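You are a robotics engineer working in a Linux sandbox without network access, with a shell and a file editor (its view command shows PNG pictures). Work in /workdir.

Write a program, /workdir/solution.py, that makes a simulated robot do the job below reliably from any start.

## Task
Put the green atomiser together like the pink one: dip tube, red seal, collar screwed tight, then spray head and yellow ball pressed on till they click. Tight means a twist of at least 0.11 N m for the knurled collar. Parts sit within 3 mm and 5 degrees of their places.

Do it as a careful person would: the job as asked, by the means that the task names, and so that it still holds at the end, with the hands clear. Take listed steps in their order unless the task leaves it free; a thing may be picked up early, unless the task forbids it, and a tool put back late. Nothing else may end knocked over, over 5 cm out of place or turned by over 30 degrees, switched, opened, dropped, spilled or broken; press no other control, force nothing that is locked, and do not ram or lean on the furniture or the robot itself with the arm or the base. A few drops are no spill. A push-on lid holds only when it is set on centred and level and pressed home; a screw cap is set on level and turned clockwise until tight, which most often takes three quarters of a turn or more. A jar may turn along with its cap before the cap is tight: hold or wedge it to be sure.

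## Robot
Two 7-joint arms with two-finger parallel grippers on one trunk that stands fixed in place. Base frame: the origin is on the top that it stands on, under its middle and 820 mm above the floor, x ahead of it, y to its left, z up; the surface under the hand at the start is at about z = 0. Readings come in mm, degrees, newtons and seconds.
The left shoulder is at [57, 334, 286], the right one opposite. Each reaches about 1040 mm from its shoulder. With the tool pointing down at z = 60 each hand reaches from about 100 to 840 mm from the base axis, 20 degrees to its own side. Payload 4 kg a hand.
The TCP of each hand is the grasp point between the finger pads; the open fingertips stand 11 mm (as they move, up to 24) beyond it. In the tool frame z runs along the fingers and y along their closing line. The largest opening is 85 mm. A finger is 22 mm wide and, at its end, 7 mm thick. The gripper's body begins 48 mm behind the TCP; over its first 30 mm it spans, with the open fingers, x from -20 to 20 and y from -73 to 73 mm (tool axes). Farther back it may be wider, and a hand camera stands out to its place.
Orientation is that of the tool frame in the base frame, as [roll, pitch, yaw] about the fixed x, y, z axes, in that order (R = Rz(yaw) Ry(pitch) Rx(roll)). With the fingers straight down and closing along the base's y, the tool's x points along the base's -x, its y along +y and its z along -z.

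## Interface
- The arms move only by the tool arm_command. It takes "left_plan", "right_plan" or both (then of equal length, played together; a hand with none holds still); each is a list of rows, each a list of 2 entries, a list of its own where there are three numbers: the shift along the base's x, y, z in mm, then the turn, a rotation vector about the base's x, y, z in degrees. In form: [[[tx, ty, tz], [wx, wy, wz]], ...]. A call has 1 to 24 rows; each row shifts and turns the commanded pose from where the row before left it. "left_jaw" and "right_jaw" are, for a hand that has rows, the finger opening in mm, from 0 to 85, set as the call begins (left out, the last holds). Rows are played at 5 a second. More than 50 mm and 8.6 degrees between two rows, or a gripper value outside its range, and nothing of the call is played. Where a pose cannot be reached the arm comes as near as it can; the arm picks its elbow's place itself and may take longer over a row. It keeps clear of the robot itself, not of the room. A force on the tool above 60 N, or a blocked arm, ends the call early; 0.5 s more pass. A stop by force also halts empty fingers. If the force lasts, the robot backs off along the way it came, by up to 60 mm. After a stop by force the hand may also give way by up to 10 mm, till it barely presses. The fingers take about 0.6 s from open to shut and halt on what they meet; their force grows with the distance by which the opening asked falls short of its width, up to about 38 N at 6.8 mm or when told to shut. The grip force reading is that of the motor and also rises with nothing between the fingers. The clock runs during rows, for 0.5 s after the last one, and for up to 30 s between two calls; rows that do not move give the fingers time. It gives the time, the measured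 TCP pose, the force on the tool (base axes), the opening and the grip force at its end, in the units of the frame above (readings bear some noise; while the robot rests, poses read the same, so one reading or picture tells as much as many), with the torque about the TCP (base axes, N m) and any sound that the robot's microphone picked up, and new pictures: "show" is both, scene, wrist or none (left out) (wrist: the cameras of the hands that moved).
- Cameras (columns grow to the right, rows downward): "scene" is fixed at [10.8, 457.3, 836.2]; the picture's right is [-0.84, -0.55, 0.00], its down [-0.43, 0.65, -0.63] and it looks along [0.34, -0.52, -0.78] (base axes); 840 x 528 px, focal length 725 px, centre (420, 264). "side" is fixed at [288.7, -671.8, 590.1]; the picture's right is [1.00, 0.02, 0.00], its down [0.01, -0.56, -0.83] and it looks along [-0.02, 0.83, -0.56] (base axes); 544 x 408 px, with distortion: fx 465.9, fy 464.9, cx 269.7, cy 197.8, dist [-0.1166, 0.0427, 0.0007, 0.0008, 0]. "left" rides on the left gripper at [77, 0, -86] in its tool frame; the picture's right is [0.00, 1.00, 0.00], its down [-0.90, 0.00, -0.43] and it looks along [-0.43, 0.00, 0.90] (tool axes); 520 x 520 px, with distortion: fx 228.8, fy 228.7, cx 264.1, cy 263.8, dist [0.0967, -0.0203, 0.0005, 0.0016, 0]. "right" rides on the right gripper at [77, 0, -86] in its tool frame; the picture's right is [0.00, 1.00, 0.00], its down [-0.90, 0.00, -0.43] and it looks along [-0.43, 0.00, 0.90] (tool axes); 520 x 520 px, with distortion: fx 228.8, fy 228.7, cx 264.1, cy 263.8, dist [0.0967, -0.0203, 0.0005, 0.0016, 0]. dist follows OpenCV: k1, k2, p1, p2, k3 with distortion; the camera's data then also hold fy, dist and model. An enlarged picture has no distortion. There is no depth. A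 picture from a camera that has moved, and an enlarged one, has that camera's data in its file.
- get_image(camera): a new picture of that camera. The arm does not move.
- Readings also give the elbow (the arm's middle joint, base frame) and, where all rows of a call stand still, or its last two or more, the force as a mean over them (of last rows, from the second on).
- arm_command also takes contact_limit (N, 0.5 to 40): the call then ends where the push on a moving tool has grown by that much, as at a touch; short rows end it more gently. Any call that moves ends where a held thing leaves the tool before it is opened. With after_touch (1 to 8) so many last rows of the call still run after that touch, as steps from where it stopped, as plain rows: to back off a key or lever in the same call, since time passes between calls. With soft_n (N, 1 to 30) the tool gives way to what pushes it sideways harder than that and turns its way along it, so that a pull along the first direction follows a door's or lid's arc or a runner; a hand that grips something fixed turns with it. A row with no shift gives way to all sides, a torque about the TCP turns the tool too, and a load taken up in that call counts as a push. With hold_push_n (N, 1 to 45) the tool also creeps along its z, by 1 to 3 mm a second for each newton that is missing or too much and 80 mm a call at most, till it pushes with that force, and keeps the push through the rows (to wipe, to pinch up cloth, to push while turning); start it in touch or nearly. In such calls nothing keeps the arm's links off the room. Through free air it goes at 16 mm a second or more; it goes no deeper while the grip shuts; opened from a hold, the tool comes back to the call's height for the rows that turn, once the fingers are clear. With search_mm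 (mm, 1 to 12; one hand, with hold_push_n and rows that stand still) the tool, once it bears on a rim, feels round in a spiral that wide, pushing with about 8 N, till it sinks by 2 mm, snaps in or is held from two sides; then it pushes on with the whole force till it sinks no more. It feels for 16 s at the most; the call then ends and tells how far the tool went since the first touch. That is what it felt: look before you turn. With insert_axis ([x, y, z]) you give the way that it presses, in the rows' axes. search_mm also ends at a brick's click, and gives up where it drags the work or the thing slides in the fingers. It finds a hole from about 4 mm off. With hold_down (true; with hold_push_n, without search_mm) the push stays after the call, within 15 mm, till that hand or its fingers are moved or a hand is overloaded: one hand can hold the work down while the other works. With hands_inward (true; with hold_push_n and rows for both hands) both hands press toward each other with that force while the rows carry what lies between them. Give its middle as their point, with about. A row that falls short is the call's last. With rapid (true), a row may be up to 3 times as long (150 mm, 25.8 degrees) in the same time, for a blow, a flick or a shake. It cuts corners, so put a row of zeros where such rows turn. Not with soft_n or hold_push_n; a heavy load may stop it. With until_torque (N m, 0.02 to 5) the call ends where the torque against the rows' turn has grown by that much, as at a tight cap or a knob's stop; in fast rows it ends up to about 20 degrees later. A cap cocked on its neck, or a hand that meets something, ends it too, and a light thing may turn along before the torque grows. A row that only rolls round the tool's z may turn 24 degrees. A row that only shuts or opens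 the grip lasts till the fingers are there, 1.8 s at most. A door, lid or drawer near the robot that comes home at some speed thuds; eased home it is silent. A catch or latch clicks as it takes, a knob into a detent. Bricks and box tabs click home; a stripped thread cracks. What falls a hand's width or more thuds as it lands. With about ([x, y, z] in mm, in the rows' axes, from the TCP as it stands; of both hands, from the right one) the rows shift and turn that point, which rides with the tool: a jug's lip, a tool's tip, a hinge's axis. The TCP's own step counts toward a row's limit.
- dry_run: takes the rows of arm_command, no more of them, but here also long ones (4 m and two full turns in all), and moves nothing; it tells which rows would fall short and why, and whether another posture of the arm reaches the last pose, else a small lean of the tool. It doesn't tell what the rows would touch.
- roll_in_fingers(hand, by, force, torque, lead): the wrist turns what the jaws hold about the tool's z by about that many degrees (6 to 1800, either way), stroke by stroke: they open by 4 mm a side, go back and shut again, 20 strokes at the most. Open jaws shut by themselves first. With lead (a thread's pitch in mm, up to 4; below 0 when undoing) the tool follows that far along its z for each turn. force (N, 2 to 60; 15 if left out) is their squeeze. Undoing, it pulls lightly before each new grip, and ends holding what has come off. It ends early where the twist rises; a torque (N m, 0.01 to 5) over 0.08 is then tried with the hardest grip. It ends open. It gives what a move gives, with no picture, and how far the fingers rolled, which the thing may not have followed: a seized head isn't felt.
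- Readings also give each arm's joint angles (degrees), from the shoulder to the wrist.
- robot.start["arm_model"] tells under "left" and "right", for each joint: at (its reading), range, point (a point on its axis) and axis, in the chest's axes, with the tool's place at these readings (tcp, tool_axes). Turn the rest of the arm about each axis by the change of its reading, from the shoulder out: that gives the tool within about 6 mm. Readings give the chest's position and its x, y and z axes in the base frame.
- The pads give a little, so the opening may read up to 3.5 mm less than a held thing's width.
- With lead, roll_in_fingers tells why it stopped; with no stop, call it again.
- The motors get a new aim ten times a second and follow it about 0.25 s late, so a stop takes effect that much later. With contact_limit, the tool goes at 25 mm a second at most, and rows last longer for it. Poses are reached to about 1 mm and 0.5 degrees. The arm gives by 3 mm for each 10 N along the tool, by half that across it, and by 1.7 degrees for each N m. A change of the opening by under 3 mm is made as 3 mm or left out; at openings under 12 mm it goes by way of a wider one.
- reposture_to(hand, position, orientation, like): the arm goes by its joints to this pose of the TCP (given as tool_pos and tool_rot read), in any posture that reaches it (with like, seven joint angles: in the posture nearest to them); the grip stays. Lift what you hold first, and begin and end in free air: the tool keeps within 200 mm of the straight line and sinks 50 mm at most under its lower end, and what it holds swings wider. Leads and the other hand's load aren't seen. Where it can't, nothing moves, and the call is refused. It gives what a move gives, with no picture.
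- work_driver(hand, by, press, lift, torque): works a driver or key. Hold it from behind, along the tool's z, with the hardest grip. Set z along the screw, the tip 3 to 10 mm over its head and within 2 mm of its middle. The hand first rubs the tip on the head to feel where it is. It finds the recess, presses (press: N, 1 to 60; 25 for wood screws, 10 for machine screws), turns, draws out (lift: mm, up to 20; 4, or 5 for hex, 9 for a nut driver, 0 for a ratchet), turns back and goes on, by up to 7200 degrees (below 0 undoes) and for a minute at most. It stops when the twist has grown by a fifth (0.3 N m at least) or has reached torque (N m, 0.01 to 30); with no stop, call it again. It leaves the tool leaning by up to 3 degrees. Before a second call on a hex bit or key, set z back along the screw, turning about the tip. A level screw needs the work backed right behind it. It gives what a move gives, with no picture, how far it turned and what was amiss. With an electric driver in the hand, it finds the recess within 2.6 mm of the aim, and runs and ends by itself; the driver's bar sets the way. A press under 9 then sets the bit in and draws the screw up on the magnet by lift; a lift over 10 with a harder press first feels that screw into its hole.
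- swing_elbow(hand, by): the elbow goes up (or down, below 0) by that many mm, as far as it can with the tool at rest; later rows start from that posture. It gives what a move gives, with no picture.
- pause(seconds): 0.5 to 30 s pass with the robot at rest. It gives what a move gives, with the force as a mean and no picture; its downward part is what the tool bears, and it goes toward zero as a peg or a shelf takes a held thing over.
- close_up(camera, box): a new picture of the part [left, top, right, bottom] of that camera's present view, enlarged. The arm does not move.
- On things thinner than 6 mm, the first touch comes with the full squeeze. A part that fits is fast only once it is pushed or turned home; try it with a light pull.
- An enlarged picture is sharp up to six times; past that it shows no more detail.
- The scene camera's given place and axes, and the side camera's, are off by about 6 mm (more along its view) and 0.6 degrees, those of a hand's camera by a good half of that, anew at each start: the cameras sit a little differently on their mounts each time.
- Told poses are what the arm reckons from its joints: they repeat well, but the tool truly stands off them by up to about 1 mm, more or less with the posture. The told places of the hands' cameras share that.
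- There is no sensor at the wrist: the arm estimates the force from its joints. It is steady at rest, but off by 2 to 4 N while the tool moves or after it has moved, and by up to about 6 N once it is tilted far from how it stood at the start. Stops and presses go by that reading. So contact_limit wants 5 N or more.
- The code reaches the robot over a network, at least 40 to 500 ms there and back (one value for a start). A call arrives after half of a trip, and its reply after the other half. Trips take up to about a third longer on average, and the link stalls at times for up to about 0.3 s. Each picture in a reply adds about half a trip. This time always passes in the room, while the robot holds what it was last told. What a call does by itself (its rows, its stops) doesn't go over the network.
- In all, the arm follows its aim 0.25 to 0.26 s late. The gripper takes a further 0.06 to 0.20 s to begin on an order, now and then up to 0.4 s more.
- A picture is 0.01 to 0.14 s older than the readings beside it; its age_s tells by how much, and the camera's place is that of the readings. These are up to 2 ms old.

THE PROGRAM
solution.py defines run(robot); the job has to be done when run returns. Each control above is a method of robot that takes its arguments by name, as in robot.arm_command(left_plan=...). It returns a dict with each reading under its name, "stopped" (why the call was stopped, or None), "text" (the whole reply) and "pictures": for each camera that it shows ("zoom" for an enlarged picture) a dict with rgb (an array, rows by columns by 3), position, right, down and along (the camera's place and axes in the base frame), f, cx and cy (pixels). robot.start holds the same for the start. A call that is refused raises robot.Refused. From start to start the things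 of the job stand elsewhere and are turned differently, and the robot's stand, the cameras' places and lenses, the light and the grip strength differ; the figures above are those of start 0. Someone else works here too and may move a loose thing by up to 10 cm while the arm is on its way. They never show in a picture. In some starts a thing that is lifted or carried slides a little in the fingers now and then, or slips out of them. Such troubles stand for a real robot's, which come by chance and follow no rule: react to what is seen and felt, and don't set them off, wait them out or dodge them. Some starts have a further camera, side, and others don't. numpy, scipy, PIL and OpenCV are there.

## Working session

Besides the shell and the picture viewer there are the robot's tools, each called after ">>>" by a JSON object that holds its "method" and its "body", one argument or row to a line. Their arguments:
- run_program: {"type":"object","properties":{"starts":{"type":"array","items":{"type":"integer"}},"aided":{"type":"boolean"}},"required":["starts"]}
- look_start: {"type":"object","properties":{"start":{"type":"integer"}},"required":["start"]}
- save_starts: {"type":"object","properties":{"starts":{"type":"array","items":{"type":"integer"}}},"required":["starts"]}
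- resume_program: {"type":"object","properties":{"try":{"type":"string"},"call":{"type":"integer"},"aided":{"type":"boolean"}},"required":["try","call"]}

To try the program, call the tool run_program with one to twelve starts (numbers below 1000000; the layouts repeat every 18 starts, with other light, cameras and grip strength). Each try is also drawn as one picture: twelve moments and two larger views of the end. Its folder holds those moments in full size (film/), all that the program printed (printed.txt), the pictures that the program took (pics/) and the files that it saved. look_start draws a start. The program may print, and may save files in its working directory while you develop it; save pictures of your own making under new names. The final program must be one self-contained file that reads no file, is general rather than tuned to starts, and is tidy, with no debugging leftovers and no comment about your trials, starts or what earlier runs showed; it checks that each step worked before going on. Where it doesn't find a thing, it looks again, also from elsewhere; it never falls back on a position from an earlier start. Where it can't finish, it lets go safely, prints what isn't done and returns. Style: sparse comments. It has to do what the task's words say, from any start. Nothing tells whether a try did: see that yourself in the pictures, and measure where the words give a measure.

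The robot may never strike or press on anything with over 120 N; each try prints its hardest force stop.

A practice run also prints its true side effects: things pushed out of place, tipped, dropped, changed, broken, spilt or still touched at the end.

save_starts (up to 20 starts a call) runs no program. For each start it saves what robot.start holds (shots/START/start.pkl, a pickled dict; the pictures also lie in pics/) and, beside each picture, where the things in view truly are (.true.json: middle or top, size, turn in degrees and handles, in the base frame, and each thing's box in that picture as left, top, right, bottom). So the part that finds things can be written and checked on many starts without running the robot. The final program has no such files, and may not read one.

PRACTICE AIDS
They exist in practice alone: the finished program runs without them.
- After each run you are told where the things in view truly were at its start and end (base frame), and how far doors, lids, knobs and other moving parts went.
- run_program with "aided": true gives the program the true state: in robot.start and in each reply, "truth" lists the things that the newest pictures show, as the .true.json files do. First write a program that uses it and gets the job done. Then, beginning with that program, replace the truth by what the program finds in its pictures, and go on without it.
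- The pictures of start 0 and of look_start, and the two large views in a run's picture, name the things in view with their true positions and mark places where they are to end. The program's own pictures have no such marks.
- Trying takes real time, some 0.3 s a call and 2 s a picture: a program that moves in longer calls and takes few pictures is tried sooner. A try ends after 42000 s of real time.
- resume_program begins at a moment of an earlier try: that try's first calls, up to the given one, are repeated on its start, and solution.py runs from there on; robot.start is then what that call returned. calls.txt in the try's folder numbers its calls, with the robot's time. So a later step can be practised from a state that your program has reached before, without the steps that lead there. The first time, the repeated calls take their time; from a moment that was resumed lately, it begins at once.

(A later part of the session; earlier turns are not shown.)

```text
truly, at the end (base frame, mm): dip tube middle [308.0, -66.0, 72.0], turned -82.0 degrees; neck seal middle [308.0, -66.0, 90.0], turned -82.0 degrees; knurled collar middle [308.0, -66.0, 86.0], turned -107.0 degrees; spray head middle [304.0, -66.0, 118.0], turned -91.0 degrees; squeeze ball middle [308.0, -67.0, 147.0], turned -91.0 degrees; lavender oil bottle pump middle [383.0, -577.0, 157.0], slid to -0.0 (shut 0.0, open 14.0); lavender oil bottle middle [389.0, -577.0, 67.0], turned -91.0 degrees; oil diffuser lid middle [524.0, -565.0, 108.0], turned to -0.0 degrees (shut 0.0, open 100.0); hot roller middle [372.0, 458.0, 30.0], turned 89.0 degrees; ultrasonic cleaner lid middle [521.0, 595.0, 99.0], turned to -0.0 degrees (shut 0.0, open 100.0); hair dryer switch middle [364.0, 401.0, 48.0],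 turned to -0.0 degrees (shut 0.0, open 50.0); cleaner start button middle [448.0, 547.0, 25.0], slid to -0.0 (shut 0.0, open 3.0); curling wand middle [276.0, -490.0, 18.0], turned -91.0 degrees; curling wand switch middle [272.0, -390.0, 44.0], turned to -0.0 degrees (shut 0.0, open 50.0); diffuser button middle [452.0, -564.0, 21.0], slid to -0.0 (shut 0.0, open 3.0); hair dryer middle [346.0, 368.0, 36.0], turned -91.0 degrees
truly, parts that move: roller heater lid turns from 0 (shut) to 95 (open) degrees: -0 at the start, -0 to -0 on the way, -0 at the end; roller heater switch turns from 0 (shut) to 50 (open) degrees: -0 at the start, -0 to -0 on the way, -0 at the end; hair dryer switch turns from 0 (shut) to 50 (open) degrees: -0 at the start, -0 to -0 on the way, -0 at the end; wax heat dial turns from 0 (shut) to 140 (open) degrees: 0 at the start, 0 to 0 on the way, 0 at the end; nail lamp button slides from 0 (shut) to 3 (open) mm: -0 at the start, -0 to -0 on the way, -0 at the end; ring box lid turns from 0 (shut) to 115 (open) degrees: -0 at the start, -0 to -0 on the way, -0 at the end; ultrasonic cleaner lid turns from 0 (shut) to 100 (open) degrees: -0 at the start, -0 to -0 on the way, -0 at the end; cleaner start button slides from 0 (shut) to 3 (open) mm: -0 at the start, -0 to -0 on the way, -0 at the end
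The atomiser is put together.

start 52: the program ran to its end; ended at 371 s after 230 calls; force stops 0; side effects: none; picture: runs/023_start52/film.png
truly, at the start (base frame, mm): dip tube middle [336.0, 197.0, 56.0], turned -86.0 degrees; neck seal middle [306.0, 270.0, 26.0], turned -86.0 degrees; knurled collar middle [223.0, 239.0, 21.0], turned -86.0 degrees; spray head middle [293.0, -112.0, 26.0], turned -86.0 degrees; squeeze ball middle [254.0, -188.0, 36.0], turned -86.0 degrees; wax warmer plug middle [631.0, 254.0, 260.0], turned -86.0 degrees; roller heater lid middle [486.0, 409.0, 102.0], turned to -0.0 degrees (shut 0.0, open 95.0); roller heater plug middle [614.0, 483.0, 260.0], turned -86.0 degrees; wax warmer cord middle [616.0, 264.0, 83.0]; make-up lamp switch middle [652.0, -36.0, 375.0], turned to 50.0 degrees (shut 0.0, open 50.0); roller heater switch middle [422.0, 329.0, 28.0], turned to -0.0 degrees (shut 0.0, open 50.0); nail lamp button middle [542.0, -79.0, 109.0], slid to -0.0 (shut 0.0, open 3.0); wax heat dial middle [405.0, 177.0, 40.0], turned to 0.0 degrees (shut 0.0, open 140.0); wax warmer middle [493.0, 184.0, 38.0], turned -86.0 degrees; nail lamp plug middle [645.0, 54.0, 260.0], turned -86.0 degrees; ring box middle [593.0, -171.0, 497.0], turned -84.0 degrees
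truly, at the end (base frame, mm): dip tube middle [297.0, -26.0, 72.0], turned -88.0 degrees; neck seal middle [297.0, -26.0, 90.0], turned -89.0 degrees; knurled collar middle [297.0, -26.0, 86.0], turned -122.0 degrees; spray head middle [293.0, -26.0, 118.0], turned -86.0 degrees; squeeze ball middle [298.0, -27.0, 147.0], turned -86.0 degrees; lavender oil bottle pump middle [418.0, -529.0, 157.0], slid to -0.0 (shut 0.0, open 14.0); lavender oil bottle middle [424.0, -528.0, 67.0], turned -86.0 degrees; ultrasonic cleaner lid middle [450.0, 652.0, 99.0], turned to -0.0 degrees (shut 0.0, open 100.0); hair dryer switch middle [311.0, 444.0, 48.0], turned to -0.0 degrees (shut 0.0, open 50.0); hot roller middle [314.0, 501.0, 30.0], turned 94.0 degrees; cleaner start button middle [382.0, 597.0, 25.0], slid to -0.0 (shut 0.0, open 3.0); roller heater lid middle [486.0, 409.0, 102.0], turned to -0.0 degrees (shut 0.0, open 95.0); hair dryer middle [296.0, 410.0, 36.0], turned -86.0 degrees; hair dryer plug middle [608.0, 563.0, 260.0], turned -86.0 degrees; oil diffuser lid middle [557.0, -504.0, 108.0], turned to -0.0 degrees (shut 0.0, open 100.0); curling wand middle [303.0, -452.0, 18.0], turned -86.0 degrees
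truly, parts that move: roller heater lid turns from 0 (shut) to 95 (open) degrees: -0 at the start, -0 to -0 on the way, -0 at the end; make-up lamp switch turns from 0 (shut) to 50 (open) degrees: 50 at the start, 50 to 50 on the way, 50 at the end; roller heater switch turns from 0 (shut) to 50 (open) degrees: -0 at the start, -0 to -0 on the way, -0 at the end; nail lamp button slides from 0 (shut) to 3 (open) mm: -0 at the start, -0 to -0 on the way, -0 at the end; wax heat dial turns from 0 (shut) to 140 (open) degrees: 0 at the start, 0 to 0 on the way, 0 at the end; hair dryer switch turns from 0 (shut) to 50 (open) degrees: -0 at the start, -0 to -0 on the way, -0 at the end; ultrasonic cleaner lid turns from 0 (shut) to 100 (open) degrees: -0 at the start, -0 to -0 on the way, -0 at the end; cleaner start button slides from 0 (shut) to 3 (open) mm: -0 at the start, -0 to -0 on the way, -0 at the end
The atomiser is put together.

start 53: the program ran to its end; ended at 389 s after 239 calls; force stops 0; side effects: none; picture: runs/023_start53/film.png
truly, at the start (base frame, mm): dip tube middle [375.0, 127.0, 56.0], turned -96.0 degrees; neck seal middle [357.0, 204.0, 26.0], turned -96.0 degrees; knurled collar middle [270.0, 187.0, 21.0], turned -96.0 degrees; spray head middle [279.0, -170.0, 26.0], turned -96.0 degrees; squeeze ball middle [228.0, -239.0, 36.0], turned -96.0 degrees; ring box middle [565.0, -280.0, 497.0], turned -94.0 degrees; toothbrush charger plug middle [635.0, -266.0, 260.0], turned -96.0 degrees; wax warmer plug middle [674.0, 132.0, 260.0], turned -96.0 degrees; nail lamp button middle [530.0, -180.0, 109.0], slid to -0.0 (shut 0.0, open 3.0); wax heat dial middle [439.0, 95.0, 40.0], turned to 0.0 degrees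 (shut 0.0, open 140.0); curling wand plug middle [626.0, -355.0, 260.0], turned -96.0 degrees; roller heater lid middle [558.0, 310.0, 102.0], turned to -0.0 degrees (shut 0.0, open 95.0); nail lamp plug middle [655.0, -67.0, 260.0], turned -96.0 degrees; roller heater switch middle [481.0, 242.0, 28.0], turned to -0.0 degrees (shut 0.0, open 50.0); finished pink atomiser middle [333.0, -246.0, 92.0], turned -96.0 degrees; wax warmer middle [527.0, 87.0, 38.0], turned -96.0 degrees
truly, at the end (base frame, mm): dip tube middle [298.0, -87.0, 72.0], turned -96.0 degrees; neck seal middle [298.0, -88.0, 90.0], turned -108.0 degrees; knurled collar middle [298.0, -87.0, 86.0], turned -118.0 degrees; spray head middle [294.0, -87.0, 118.0], turned -96.0 degrees; squeeze ball middle [298.0, -88.0, 147.0], turned -71.0 degrees; lavender oil bottle pump middle [331.0, -602.0, 157.0], slid to -0.0 (shut 0.0, open 14.0); lavender oil bottle middle [337.0, -603.0, 67.0], turned -96.0 degrees; oil diffuser lid middle [473.0, -601.0, 108.0], turned to -0.0 degrees (shut 0.0, open 100.0); diffuser button middle [402.0, -594.0, 21.0], slid to -0.0 (shut 0.0, open 3.0); hot roller middle [405.0, 430.0, 30.0], turned 84.0 degrees; oil diffuser plug middle [606.0, -554.0, 260.0], turned -96.0 degrees; curling wand switch middle [236.0, -407.0, 44.0], turned to -0.0 degrees (shut 0.0, open 50.0); curling wand middle [231.0, -507.0, 18.0], turned -96.0 degrees; hair dryer switch middle [392.0, 374.0, 48.0], turned to -0.0 degrees (shut 0.0, open 50.0); oil diffuser middle [470.0, -601.0, 45.0], turned -96.0 degrees; rechargeable cell middle [341.0, -419.0, 8.0], turned -76.0 degrees
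truly, parts that move: nail lamp button slides from 0 (shut) to 3 (open) mm: -0 at the start, -0 to -0 on the way, -0 at the end; wax heat dial turns from 0 (shut) to 140 (open) degrees: 0 at the start, 0 to 0 on the way, 0 at the end; roller heater lid turns from 0 (shut) to 95 (open) degrees: -0 at the start, -0 to -0 on the way, -0 at the end; roller heater switch turns from 0 (shut) to 50 (open) degrees: -0 at the start, -0 to -0 on the way, -0 at the end; hair dryer switch turns from 0 (shut) to 50 (open) degrees: -0 at the start, -0 to -0 on the way, -0 at the end; ultrasonic cleaner lid turns from 0 (shut) to 100 (open) degrees: -0 at the start, -0 to -0 on the way, -0 at the end; cleaner start button slides from 0 (shut) to 3 (open) mm: -0 at the start, -0 to -0 on the way, -0 at the end; lavender oil bottle pump slides from 0 (shut) to 14 (open) mm: -0 at the start, -0 to -0 on the way, -0 at the end
The atomiser is put together.

start 54: the program ran to its end; ended at 353 s after 219 calls; force stops 0; side effects: none; picture: runs/023_start54/film.png
truly, at the start (base frame, mm): dip tube middle [385.0, 125.0, 56.0], turned -98.0 degrees; neck seal middle [370.0, 203.0, 26.0], turned -98.0 degrees; knurled collar middle [282.0, 189.0, 21.0], turned -98.0 degrees; spray head middle [279.0, -168.0, 26.0], turned -98.0 degrees; squeeze ball middle [226.0, -235.0, 36.0], turned -98.0 degrees; make-up lamp switch middle [646.0, -166.0, 375.0], turned to 50.0 degrees (shut 0.0, open 50.0); toothbrush charger plug middle [632.0, -275.0, 260.0], turned -98.0 degrees; nail lamp button middle [530.0, -186.0, 109.0], slid to -0.0 (shut 0.0, open 3.0); nail lamp plug middle [658.0, -77.0, 260.0], turned -98.0 degrees; curling wand plug middle [620.0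, -365.0, 260.0], turned -98.0 degrees; finished pink atomiser middle [330.0, -246.0, 92.0], turned -98.0 degrees; nail lamp middle [517.0, -129.0, 53.0], turned -98.0 degrees; battery charger plug middle [611.0, -429.0, 260.0], turned -98.0 degrees; toothbrush charger cord middle [619.0, -260.0, 85.0]; green atomiser bottle middle [301.0, -85.0, 49.0], turned -98.0 degrees; wax heat dial middle [448.0, 92.0, 40.0], turned to 0.0 degrees (shut 0.0, open 140.0)
truly, at the end (base frame, mm): dip tube middle [301.0, -85.0, 72.0], turned -112.0 degrees; neck seal middle [301.0, -86.0, 90.0], turned -113.0 degrees; knurled collar middle [302.0, -86.0, 86.0], turned -115.0 degrees; spray head middle [297.0, -85.0, 118.0], turned -97.0 degrees; squeeze ball middle [302.0, -86.0, 147.0], turned -77.0 degrees; lavender oil bottle pump middle [317.0, -602.0, 157.0], slid to -0.0 (shut 0.0, open 14.0); oil diffuser lid middle [459.0, -606.0, 108.0], turned to -0.0 degrees (shut 0.0, open 100.0); lavender oil bottle middle [323.0, -603.0, 67.0], turned -98.0 degrees; diffuser button middle [388.0, -596.0, 21.0], slid to -0.0 (shut 0.0, open 3.0); oil diffuser plug middle [594.0, -563.0, 260.0], turned -98.0 degrees; hot roller middle [425.0, 428.0, 30.0], turned 82.0 degrees; oil diffuser middle [456.0, -605.0, 45.0], turned -98.0 degrees; curling wand switch middle [229.0, -404.0, 44.0], turned to -0.0 degrees (shut 0.0, open 50.0); curling wand middle [221.0, -504.0, 18.0], turned -98.0 degrees; hair dryer switch middle [410.0, 372.0, 48.0], turned to -0.0 degrees (shut 0.0, open 50.0); rechargeable cell middle [333.0, -419.0, 8.0], turned -78.0 degrees
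truly, parts that move: make-up lamp switch turns from 0 (shut) to 50 (open) degrees: 50 at the start, 50 to 50 on the way, 50 at the end; nail lamp button slides from 0 (shut) to 3 (open) mm: -0 at the start, -0 to -0 on the way, -0 at the end; wax heat dial turns from 0 (shut) to 140 (open) degrees: 0 at the start, 0 to 0 on the way, 0 at the end; hair dryer switch turns from 0 (shut) to 50 (open) degrees: -0 at the start, -0 to -0 on the way, -0 at the end; cleaner start button slides from 0 (shut) to 3 (open) mm: -0 at the start, -0 to -0 on the way, -0 at the end; ultrasonic cleaner lid turns from 0 (shut) to 100 (open) degrees: -0 at the start, -0 to -0 on the way, -0 at the end; lavender oil bottle pump slides from 0 (shut) to 14 (open) mm: -0 at the start, -0 to -0 on the way, -0 at the end; curling wand switch turns from 0 (shut) to 50 (open) degrees: -0 at the start, -0 to -0 on the way, -0 at the end
The atomiser is put together.

start 55: the program ran to its end; ended at 362 s after 223 calls; force stops 0; side effects: none; picture: runs/023_start55/film.png
truly, at the start (base frame, mm): dip tube middle [349.0, 221.0, 56.0], turned -84.0 degrees; neck seal middle [316.0, 293.0, 26.0], turned -84.0 degrees; knurled collar middle [234.0, 259.0, 21.0], turned -84.0 degrees; spray head middle [317.0, -89.0, 26.0], turned -84.0 degrees; squeeze ball middle [282.0, -167.0, 36.0], turned -84.0 degrees; wax warmer plug middle [641.0, 289.0, 260.0], turned -84.0 degrees; roller heater lid middle [490.0, 438.0, 102.0], turned to -0.0 degrees (shut 0.0, open 95.0); roller heater plug middle [615.0, 518.0, 260.0], turned -84.0 degrees; roller heater switch middle [429.0, 356.0, 28.0], turned to -0.0 degrees (shut 0.0, open 50.0); wax warmer cord middle [626.0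, 298.0, 83.0]; finished pink atomiser middle [386.0, -152.0, 92.0], turned -84.0 degrees; nail lamp button middle [565.0, -47.0, 109.0], slid to -0.0 (shut 0.0, open 3.0); green atomiser bottle middle [319.0, -4.0, 49.0], turned -84.0 degrees; hair dryer plug middle [607.0, 597.0, 260.0], turned -84.0 degrees; roller heater middle [491.0, 438.0, 35.0], turned -84.0 degrees; wax heat dial middle [419.0, 204.0, 40.0], turned to 0.0 degrees (shut 0.0, open 140.0)
truly, at the end (base frame, mm): dip tube middle [318.0, -4.0, 72.0], turned -78.0 degrees; neck seal middle [318.0, -3.0, 90.0], turned -78.0 degrees; knurled collar middle [318.0, -4.0, 86.0], turned -127.0 degrees; spray head middle [314.0, -4.0, 118.0], turned -84.0 degrees; squeeze ball middle [319.0, -5.0, 147.0], turned -84.0 degrees; lavender oil bottle pump middle [459.0, -501.0, 157.0], slid to -0.0 (shut 0.0, open 14.0); hair dryer switch middle [314.0, 467.0, 48.0], turned to -0.0 degrees (shut 0.0, open 50.0); hot roller middle [315.0, 524.0, 30.0], turned 96.0 degrees; ultrasonic cleaner lid middle [445.0, 680.0, 99.0], turned to -0.0 degrees (shut 0.0, open 100.0); lavender oil bottle middle [465.0, -500.0, 67.0], turned -84.0 degrees; roller heater lid middle [490.0, 438.0, 102.0], turned to -0.0 degrees (shut 0.0, open 95.0); hair dryer middle [301.0, 432.0, 36.0], turned -84.0 degrees; cleaner start button middle [379.0, 622.0, 25.0], slid to -0.0 (shut 0.0, open 3.0); hair dryer plug middle [607.0, 597.0, 260.0], turned -84.0 degrees; roller heater plug middle [615.0, 518.0, 260.0], turned -84.0 degrees; hair dryer cord middle [522.0, 589.0, 56.0]
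truly, parts that move: roller heater lid turns from 0 (shut) to 95 (open) degrees: -0 at the start, -0 to -0 on the way, -0 at the end; roller heater switch turns from 0 (shut) to 50 (open) degrees: -0 at the start, -0 to -0 on the way, -0 at the end; nail lamp button slides from 0 (shut) to 3 (open) mm: -0 at the start, -0 to -0 on the way, -0 at the end; wax heat dial turns from 0 (shut) to 140 (open) degrees: 0 at the start, 0 to 0 on the way, 0 at the end; hair dryer switch turns from 0 (shut) to 50 (open) degrees: -0 at the start, -0 to -0 on the way, -0 at the end; ultrasonic cleaner lid turns from 0 (shut) to 100 (open) degrees: -0 at the start, -0 to -0 on the way, -0 at the end; cleaner start button slides from 0 (shut) to 3 (open) mm: -0 at the start, -0 to -0 on the way, -0 at the end; lavender oil bottle pump slides from 0 (shut) to 14 (open) mm: -0 at the start, -0 to -0 on the way, -0 at the end
The atomiser is put together.

start 57: the program ran to its end; ended at 388 s after 195 calls; force stops 0; side effects: none; picture: runs/023_start57/film.png
truly, at the start (base frame, mm): dip tube middle [351.0, 189.0, 56.0], turned -84.0 degrees; neck seal middle [318.0, 261.0, 26.0], turned -84.0 degrees; knurled collar middle [236.0, 227.0, 21.0], turned -84.0 degrees; spray head middle [320.0, -121.0, 26.0], turned -84.0 degrees; squeeze ball middle [284.0, -199.0, 36.0], turned -84.0 degrees; wax warmer plug middle [643.0, 258.0, 260.0], turned -84.0 degrees; roller heater lid middle [492.0, 407.0, 102.0], turned to -0.0 degrees (shut 0.0, open 95.0); roller heater plug middle [617.0, 486.0, 260.0], turned -84.0 degrees; roller heater switch middle [431.0, 324.0, 28.0], turned to -0.0 degrees (shut 0.0, open 50.0); ring box middle [623.0,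 -168.0, 497.0], turned -82.0 degrees; ring box lid middle [622.0, -168.0, 519.0], turned to -0.0 degrees (shut 0.0, open 115.0); hair dryer switch middle [316.0, 435.0, 48.0], turned to -0.0 degrees (shut 0.0, open 50.0); roller heater middle [492.0, 407.0, 35.0], turned -84.0 degrees; finished pink atomiser middle [388.0, -184.0, 92.0], turned -84.0 degrees; wax warmer cord middle [628.0, 267.0, 83.0]; wax heat dial middle [421.0, 172.0, 40.0], turned to 0.0 degrees (shut 0.0, open 140.0)
truly, at the end (base frame, mm): dip tube middle [321.0, -35.0, 72.0], turned -81.0 degrees; neck seal middle [320.0, -35.0, 90.0], turned -83.0 degrees; knurled collar middle [320.0, -35.0, 86.0], turned -115.0 degrees; spray head middle [317.0, -35.0, 118.0], turned -96.0 degrees; squeeze ball middle [321.0, -36.0, 147.0], turned -83.0 degrees; lavender oil bottle pump middle [462.0, -533.0, 157.0], slid to -0.0 (shut 0.0, open 14.0); ultrasonic cleaner lid middle [446.0, 648.0, 99.0], turned to -0.0 degrees (shut 0.0, open 100.0); hot roller middle [316.0, 493.0, 30.0], turned 96.0 degrees; hair dryer switch middle [316.0, 435.0, 48.0], turned to -0.0 degrees (shut 0.0, open 50.0); lavender oil bottle middle [468.0, -532.0, 67.0], turned -84.0 degrees; cleaner start button middle [380.0, 590.0, 25.0], slid to -0.0 (shut 0.0, open 3.0); roller heater lid middle [492.0, 407.0, 102.0], turned to -0.0 degrees (shut 0.0, open 95.0); hair dryer middle [302.0, 400.0, 36.0], turned -84.0 degrees; curling wand middle [344.0, -460.0, 18.0], turned -83.0 degrees; ultrasonic cleaner middle [441.0, 648.0, 48.0], turned -84.0 degrees; curling wand switch middle [328.0, -362.0, 44.0], turned to -0.0 degrees (shut 0.0, open 50.0)
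truly, parts that move: roller heater lid turns from 0 (shut) to 95 (open) degrees: -0 at the start, -0 to -0 on the way, -0 at the end; roller heater switch turns from 0 (shut) to 50 (open) degrees: -0 at the start, -0 to -0 on the way, -0 at the end; ring box lid turns from 0 (shut) to 115 (open) degrees: -0 at the start, -0 to -0 on the way, -0 at the end; hair dryer switch turns from 0 (shut) to 50 (open) degrees: -0 at the start, -0 to -0 on the way, -0 at the end; wax heat dial turns from 0 (shut) to 140 (open) degrees: 0 at the start, 0 to 0 on the way, 0 at the end; make-up lamp switch turns from 0 (shut) to 50 (open) degrees: 50 at the start, 50 to 50 on the way, 50 at the end; ultrasonic cleaner lid turns from 0 (shut) to 100 (open) degrees: -0 at the start, -0 to -0 on the way, -0 at the end; cleaner start button slides from 0 (shut) to 3 (open) mm: -0 at the start, -0 to -0 on the way, -0 at the end
The atomiser is put together.
```

```bash
cd /workdir && python3 sm.py '023*' | sed -E 's/ p tube/tube/; s/k seal/seal/; s/y head/head/; s/e ball/ball/'
```

```text
## 023_start40 ['#209', '420s']
 M[0.3,-2.6,3.3] M[-3.7,-0.0,9.9]
  dip: .83 .86 rg12.0 set_o .00 H(-0.3,0.0,28.7 l0,0 .82) T115.4 drop_ z86.1 l-0,-0 .78
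  seal: .99 .99 rg19.2 set_o .75 H(-0.0,0.4,23.2 l0,-0 .91) T125.6 press z88.7 l0,-1 .73
  coll: .91 .90 rg29.2 set_o .82 H(0.3,0.1,26.2 l0,0 .94) T110.0 screw r500 r462! r2! z77.5 l0,0 .87
  spra: .82 .87 lg18.0 set_o .83 H(-0.4,-0.1,26.0 l1,-0 .90) T137.5 press snap@23 z103.8 l0,-0 .94 strai .71
  ball: .00 .89 lg30.0 set_o .92 H(-1.6,0.2,41.2 l6,-0 .93) T168.5 press snap@20 z124.6 l0,-0 .94 strai .59 lg31.6 z124.3 l1,1 .96 .64 <The atomiser is put together.>
   Ttube [297,-31,72] y-79 t0; seal [298,-31,90] y-77 t0; collar [297,-31,86] y-123 t0; head [293,-30,118] y-94 t1; ball [297,-31,147] y-83 t1; bottle [297,-31,49] y-83 t0
## 023_start41 ['#203', '413s']
 M[2.6,2.4,-8.7] M[1.2,-0.3,-0.3]
  dip: .77 .79 rg12.1 set_o .98 H(-0.8,0.2,28.3 l0,0 .74) T114.2 drop_ z85.8 l-0,0 .64
  seal: .99 .98 rg19.5 set_o .59 H(-0.6,0.2,25.2 l0,0 .92) T126.1 press z87.3 l-0,0 .72
  coll: .83 .81 rg30.1 set_o .76 H(-0.6,0.0,27.2 l0,-0 .95) T110.7 screw r500 r470! r2! z77.1 l-0,-0 .86
  spra: .87 .86 lg18.0 set_o .84 H(0.2,-0.1,26.6 l-0,0 .94) T136.7 press snap@21 z103.2 l0,-0 .92 strai .73
  ball: .00 .97 lg30.4 set_o .94 H(-1.9,0.1,41.0 l6,0 .98) T167.9 press snap@22 z124.2 l0,-0 .96 strai .62 lg31.9 z123.5 l0,0 .96 .64 <The atomiser is put together.>
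   Ttube [233,-39,72] y-111 t0; seal [233,-38,90] y-89 t0; collar [233,-40,86] y-159 t0; head [229,-39,118] y-92 t1; ball [233,-40,147] y-82 t1; bottle [233,-40,49] y-94 t0
## 023_start46 ['#214', '354s']
 M[-0.4,1.1,-0.1] M[4.1,-0.2,-6.8]
  dip: .83 .84 rg11.9 set_o .98 H(0.1,-0.2,29.0 l1,-0 .80) drop_ z85.3 l-0,-0 .80
  seal: .99 .99 rg19.6 set_o .71 H(0.2,0.4,24.3 l0,0 .90) T124.5 press z88.3 l-0,-0 .76
  coll: .87 .81 rg30.1 set_o .81 H(-0.6,0.1,27.4 l0,0 .95) T110.4 screw r500 r474! r2! z77.1 l-0,-0 .87
  spra: .95 .92 lg17.8 set_o .86 H(-0.7,0.3,25.1 l0,0 .96) T137.0 press z108.9 l1,0 .95 snap@1 z104.1 l0,0 .95 strai .76
  ball: .00 .89 lg30.4 set_o .95 H(0.8,0.9,42.9 l-1,0 .98) T167.7 press snap@20 z124.3 l0,-0 .97 strai .72 <The atomiser is put together.>
   Ttube [304,-71,72] y-100 t0; seal [304,-70,90] y-100 t0; collar [303,-70,86] y-107 t0; head [300,-70,118] y-95 t0; ball [303,-71,147] y-95 t0; bottle [303,-70,49] y-94 t0
## 023_start47 ['#183', '339s']
 M[0.7,-3.2,-1.6] M[1.0,-1.2,-0.9]
  dip: .81 .82 rg12.0 set_o .00 H(-0.1,-0.1,28.6 l1,0 .75) drop_ z85.7 l-0,-0 .83
  seal: .99 .99 rg19.5 set_o .74 H(-0.2,0.0,23.6 l0,-0 .91) T125.7 press z88.0 l0,-0 .74
  coll: .88 .90 rg29.6 set_o .82 H(0.2,0.4,27.2 l0,-0 .91) T110.4 screw r500 r468! r2! z77.5 l0,-0 .85
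  spra: .86 .91 lg17.9 set_o {stopped in row 4 (left hand): the held thing left the tool; the commanded pose is now the } <the sprahead slipped out of the fingers; trying again>
  spra: .93 .91 lg17.9 set_o {stopped in row 4 (left hand): the held thing left the tool; the commanded pose is now the } <the sprahead slipped out of the fingers; trying again>
  spra: .29 .19 .28 .16 .20 <Stopped: the sprahead was not found. Not done: spray head, ball.>
   Ttube [274,-23,72] y-86 t0; seal [274,-22,90] y-73 t0; collar [273,-23,86] y-130 t0; head [253,-97,19] y-118 t90; ball [232,-186,36] y-85 t0; bottle [273,-22,49] y-85 t0
## 023_start48 ['#212', '408s']
 M[-1.7,3.2,-1.1] M[-5.0,0.3,-0.9]
  dip: .84 .83 rg12.1 set_o .97 H(-0.1,-0.2,28.5 l0,0 .84) T115.0 drop_ z85.6 l0,0 .78
  seal: .99 .99 rg19.1 set_o .67 H(-0.4,0.2,24.2 l0,0 .91) T126.6 press z87.5 l-0,0 .75
  coll: .89 .87 rg29.6 set_o .81 H(-1.1,-0.1,27.6 l-0,0 .98) T110.7 screw r500 r432! r2! z77.3 l-0,0 .86
  spra: .93 .86 lg17.9 set_o .82 H(0.7,0.2,26.7 l0,-0 .92) T136.6 press snap@13 z104.9 l-0,-0 .94 strai .70
  ball: .00 .90 lg30.4 set_o .95 H(-1.7,-0.6,41.3 l6,-0 .94) T169.0 press snap@20 z124.4 l0,-0 .94 strai .59 lg31.6 z123.9 l-0,0 .98 .68 <The atomiser is put together.>
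   Ttube [308,-104,72] y-95 t0; seal [308,-104,90] y-96 t0; collar [308,-105,86] y-118 t0; head [304,-104,118] y-97 t1; ball [308,-105,148] y-76 t1; bottle [308,-105,49] y-97 t0
## 023_start49 ['#245', '444s']
 M[-1.6,-0.2,-1.2] M[-2.1,-0.4,3.6]
  dip: .85 .84 rg12.0 set_o .00 H(-1.2,-0.2,29.3 l1,0 .76) T114.8 drop_ z85.6 l-0,0 .86
  seal: .99 .99 rg19.2 set_o .70 H(-0.5,-0.4,24.1 l0,0 .93) T125.7 press z87.6 l0,0 .72
  coll: .92 .89 rg29.5 set_o .83 H(-0.7,0.2,27.1 l0,-0 .91) T110.3 screw r500 r462! r2! z77.2 l-0,0 .84
  spra: .92 .91 lg18.1 set_o .84 H(0.2,0.3,27.1 l1,-0 .92) T137.8 press z109.0 l1,0 .95 snap@26 z104.5 l1,1 .95 strai .70
  ball: .00 .89 lg30.4 set_o .75 H(-0.5,0.0,41.6 l4,0 .96) T167.8 press snap@29 z125.1 l0,-0 .97 strai .62 lg31.6 z124.2 l0,0 .98 .64 lg31.6 z124.7 l0,0 .98 .65 lg32.1 z124.2 l0,0 .95 .64 <The atomiser is put together.>
   Ttube [302,-14,72] y-87 t0; seal [302,-14,90] y-87 t0; collar [302,-14,86] y-127 t0; head [298,-14,118] y-84 t0; ball [302,-15,148] y-84 t0; bottle [302,-14,49] y-83 t0
## 023_start50 ['#197', '354s']
 M[2.3,-1.2,-2.7] M[1.0,-0.5,-2.1]
  dip: .83 .78 rg12.0 set_o .99 H(-0.3,0.1,28.4 l1,-0 .78) drop_ z85.6 l-1,0 .70
  seal: .99 .00 rg19.6 set_o .67 H(-0.8,0.1,24.6 l1,0 .88) T125.9 press z87.6 l-0,0 .73
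  coll: .87 .72 rg30.0 set_o .79 H(-1.2,0.1,27.4 l1,-0 .97) T111.0 screw r500 r473! r11! z77.1 l-0,0 .85
  spra: .88 .87 lg18.0 set_o .84 H(0.6,0.5,26.7 l-0,0 .90) T137.6 press snap@18 z103.8 l0,0 .91 strai .69
  ball: .00 .91 lg30.0 set_o .93 H(0.8,0.2,43.0 l-1,1 .95) T167.9 press snap@16 z124.2 l0,-0 .97 strai .65 lg31.6 z124.3 l1,-0 .97 .63 <The atomiser is put together.>
   Ttube [308,-66,72] y-82 t0; seal [308,-66,90] y-82 t0; collar [308,-66,86] y-107 t0; head [304,-66,118] y-91 t0; ball [308,-67,147] y-91 t0; bottle [308,-66,49] y-92 t0
## 023_start52 ['#230', '371s']
 M[2.1,1.2,-4.6] M[3.1,1.9,-1.8]
  dip: .68 .82 rg11.9 set_o .00 H(-0.7,-0.3,29.4 l0,-0 .77) drop_ z86.0 l-0,-0 .74
  seal: .99 .97 rg19.6 set_o .72 H(-0.0,-0.6,24.9 l0,-0 .85) T126.4 press z87.6 l-0,-0 .75
  coll: .91 .87 rg28.7 set_o .80 H(-1.0,-0.3,27.7 l0,-1 .93) T110.9 screw r500 r463! r2! z77.0 l-0,-0 .87
  spra: .82 .90 lg17.8 set_o .71 H(0.9,-0.4,26.6 l-0,-0 .94) T137.5 press z108.2 l1,0 .95 snap@26 z103.6 l0,0 .92 strai .72 lg5.6 z103.2 l0,0 .94 .71
  ball: .00 .84 lg30.4 set_o .86 H(-2.2,0.4,41.6 l6,-0 .98) T168.3 press snap@25 z123.3 l0,-0 .98 strai .60 <The atomiser is put together.>
   Ttube [297,-26,72] y-88 t0; seal [297,-26,90] y-89 t0; collar [297,-26,86] y-122 t0; head [293,-26,118] y-86 t1; ball [298,-27,147] y-86 t1; bottle [297,-26,49] y-85 t0
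## 023_start53 ['#239', '389s']
 M[0.2,-0.1,-0.5] M[2.4,1.0,-1.8]
  dip: .86 .83 rg12.0 set_o .98 H(-0.2,0.5,28.9 l0,1 .82) T114.7 drop_ z85.5 l-0,0 .80
  seal: .99 .99 rg19.5 set_o .72 H(0.2,0.5,23.6 l0,0 .89) T125.6 press z87.9 l-0,0 .76
  coll: .89 .86 rg29.7 set_o .82 H(-0.8,0.5,27.5 l0,0 .96) T110.8 screw r500 r468! r2! z77.5 l-0,0 .87
  spra: .92 .90 lg18.0 set_o .83 H(-0.2,0.1,26.3 l-0,-0 .93) T136.4 press z107.4 l2,-0 .96 snap@20 z103.3 l0,-0 .95 strai .71
  ball: .00 .97 lg30.3 set_o .96 H(-2.5,0.0,41.4 l6,-0 .95) T168.4 press snap@14 z123.9 l0,-0 .97 strai .60 lg31.5 z123.8 l0,0 .99 .64 <The atomiser is put together.>
   Ttube [298,-87,72] y-96 t0; seal [298,-88,90] y-108 t0; collar [298,-87,86] y-118 t0; head [294,-87,118] y-96 t0; ball [298,-88,147] y-71 t0; bottle [298,-87,49] y-96 t0
## 023_start54 ['#219', '353s']
 M[5.1,-1.7,-2.5] M[0.5,-3.4,2.3]
  dip: .70 .76 rg12.0 set_o .98 H(-0.2,-0.1,29.1 l0,-0 .68) T114.8 drop_ z86.1 l-1,0 .61
  seal: .98 .95 lg19.1 set_o .53 H(-0.1,0.1,24.6 l1,-0 .88) T125.7 press z87.7 l-0,-0 .68
  coll: .85 .86 rg29.6 set_o .75 H(-0.6,-0.5,27.3 l0,-0 .94) T110.4 screw r500 r467! r3! z77.0 l0,0 .85
  spra: .89 .92 lg18.1 set_o .84 H(-0.7,0.4,25.3 l1,-0 .94) T136.3 press z108.5 l2,-1 .91 snap@22 z104.1 l0,0 .91 strai .69
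  ball: .00 .91 lg30.4 set_o .94 H(0.3,-0.0,42.1 l-0,0 .97) press snap@16 z124.2 l1,0 .99 strai .64 <The atomiser is put together.>
   Ttube [301,-85,72] y-112 t0; seal [301,-86,90] y-113 t0; collar [302,-86,86] y-115 t0; head [297,-85,118] y-97 t0; ball [302,-86,147] y-77 t0; bottle [302,-86,49] y-98 t0
## 023_start55 ['#223', '362s']
 M[-0.4,-2.7,-1.7] M[-1.2,5.3,0.9]
  dip: .78 .80 rg12.0 set_o .00 H(-0.8,0.3,28.2 l0,-0 .71) drop_ z87.7 l-0,0 .70
  seal: .99 .99 rg19.5 set_o .59 H(-1.4,0.2,25.2 l2,-0 .88) T125.6 press z87.5 l-0,-0 .66
  coll: .78 .79 rg29.6 set_o .74 H(-1.0,0.9,27.4 l1,-0 .90) T110.6 screw r500 r468! r2! z77.2 l-0,0 .85
  spra: .92 .91 lg18.1 set_o .84 H(-0.5,0.2,27.3 l0,0 .93) T137.3 press z107.7 l0,-0 .95 snap@27 z103.2 l-0,-0 .95 strai .72
  ball: .00 .97 lg30.4 set_o .96 H(-1.7,0.5,42.5 l6,0 .96) T169.6 press snap@26 z123.4 l3,-0 .98 strai .61 lg31.5 z123.6 l0,0 .98 .58 <The atomiser is put together.>
   Ttube [318,-4,72] y-78 t0; seal [318,-3,90] y-78 t0; collar [318,-4,86] y-127 t0; head [314,-4,118] y-84 t1; ball [319,-5,147] y-84 t1; bottle [318,-4,49] y-84 t0
## 023_start57 ['#195', '388s']
 M[-1.4,-2.6,-0.6] M[2.9,-1.5,-2.2]
  dip: .79 .78 rg12.0 set_o .00 H(-1.1,-0.1,29.3 l1,-0 .67) drop_ z86.2 l-0,0 .72
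  seal: .98 .98 rg19.2 set_o .62 H(-1.7,-1.0,26.1 l2,0 .82) T126.2 press z88.3 l-0,-0 .72
  coll: .86 .83 rg30.0 set_o .79 H(-0.5,-0.1,27.8 l0,0 .97) T111.2 screw r500 r468! r2! z77.3 l0,0 .87
  spra: .89 .91 lg17.9 set_o .85 H(-0.0,0.2,26.0 l0,-0 .95) T136.3 press snap@15 z103.9 l-0,0 .94 strai .72
  ball: .00 .90 lg30.4 set_o .95 H(-1.2,0.7,42.0 l6,-0 .97) T169.3 press snap@24 z124.0 l0,-0 .96 strai .60 lg32.0 z124.1 l0,1 .97 .67 <The atomiser is put together.>
   Ttube [321,-35,72] y-81 t0; seal [320,-35,90] y-83 t0; collar [320,-35,86] y-115 t0; head [317,-35,118] y-96 t0; ball [321,-36,147] y-83 t0; bottle [320,-35,49] y-84 t0
```

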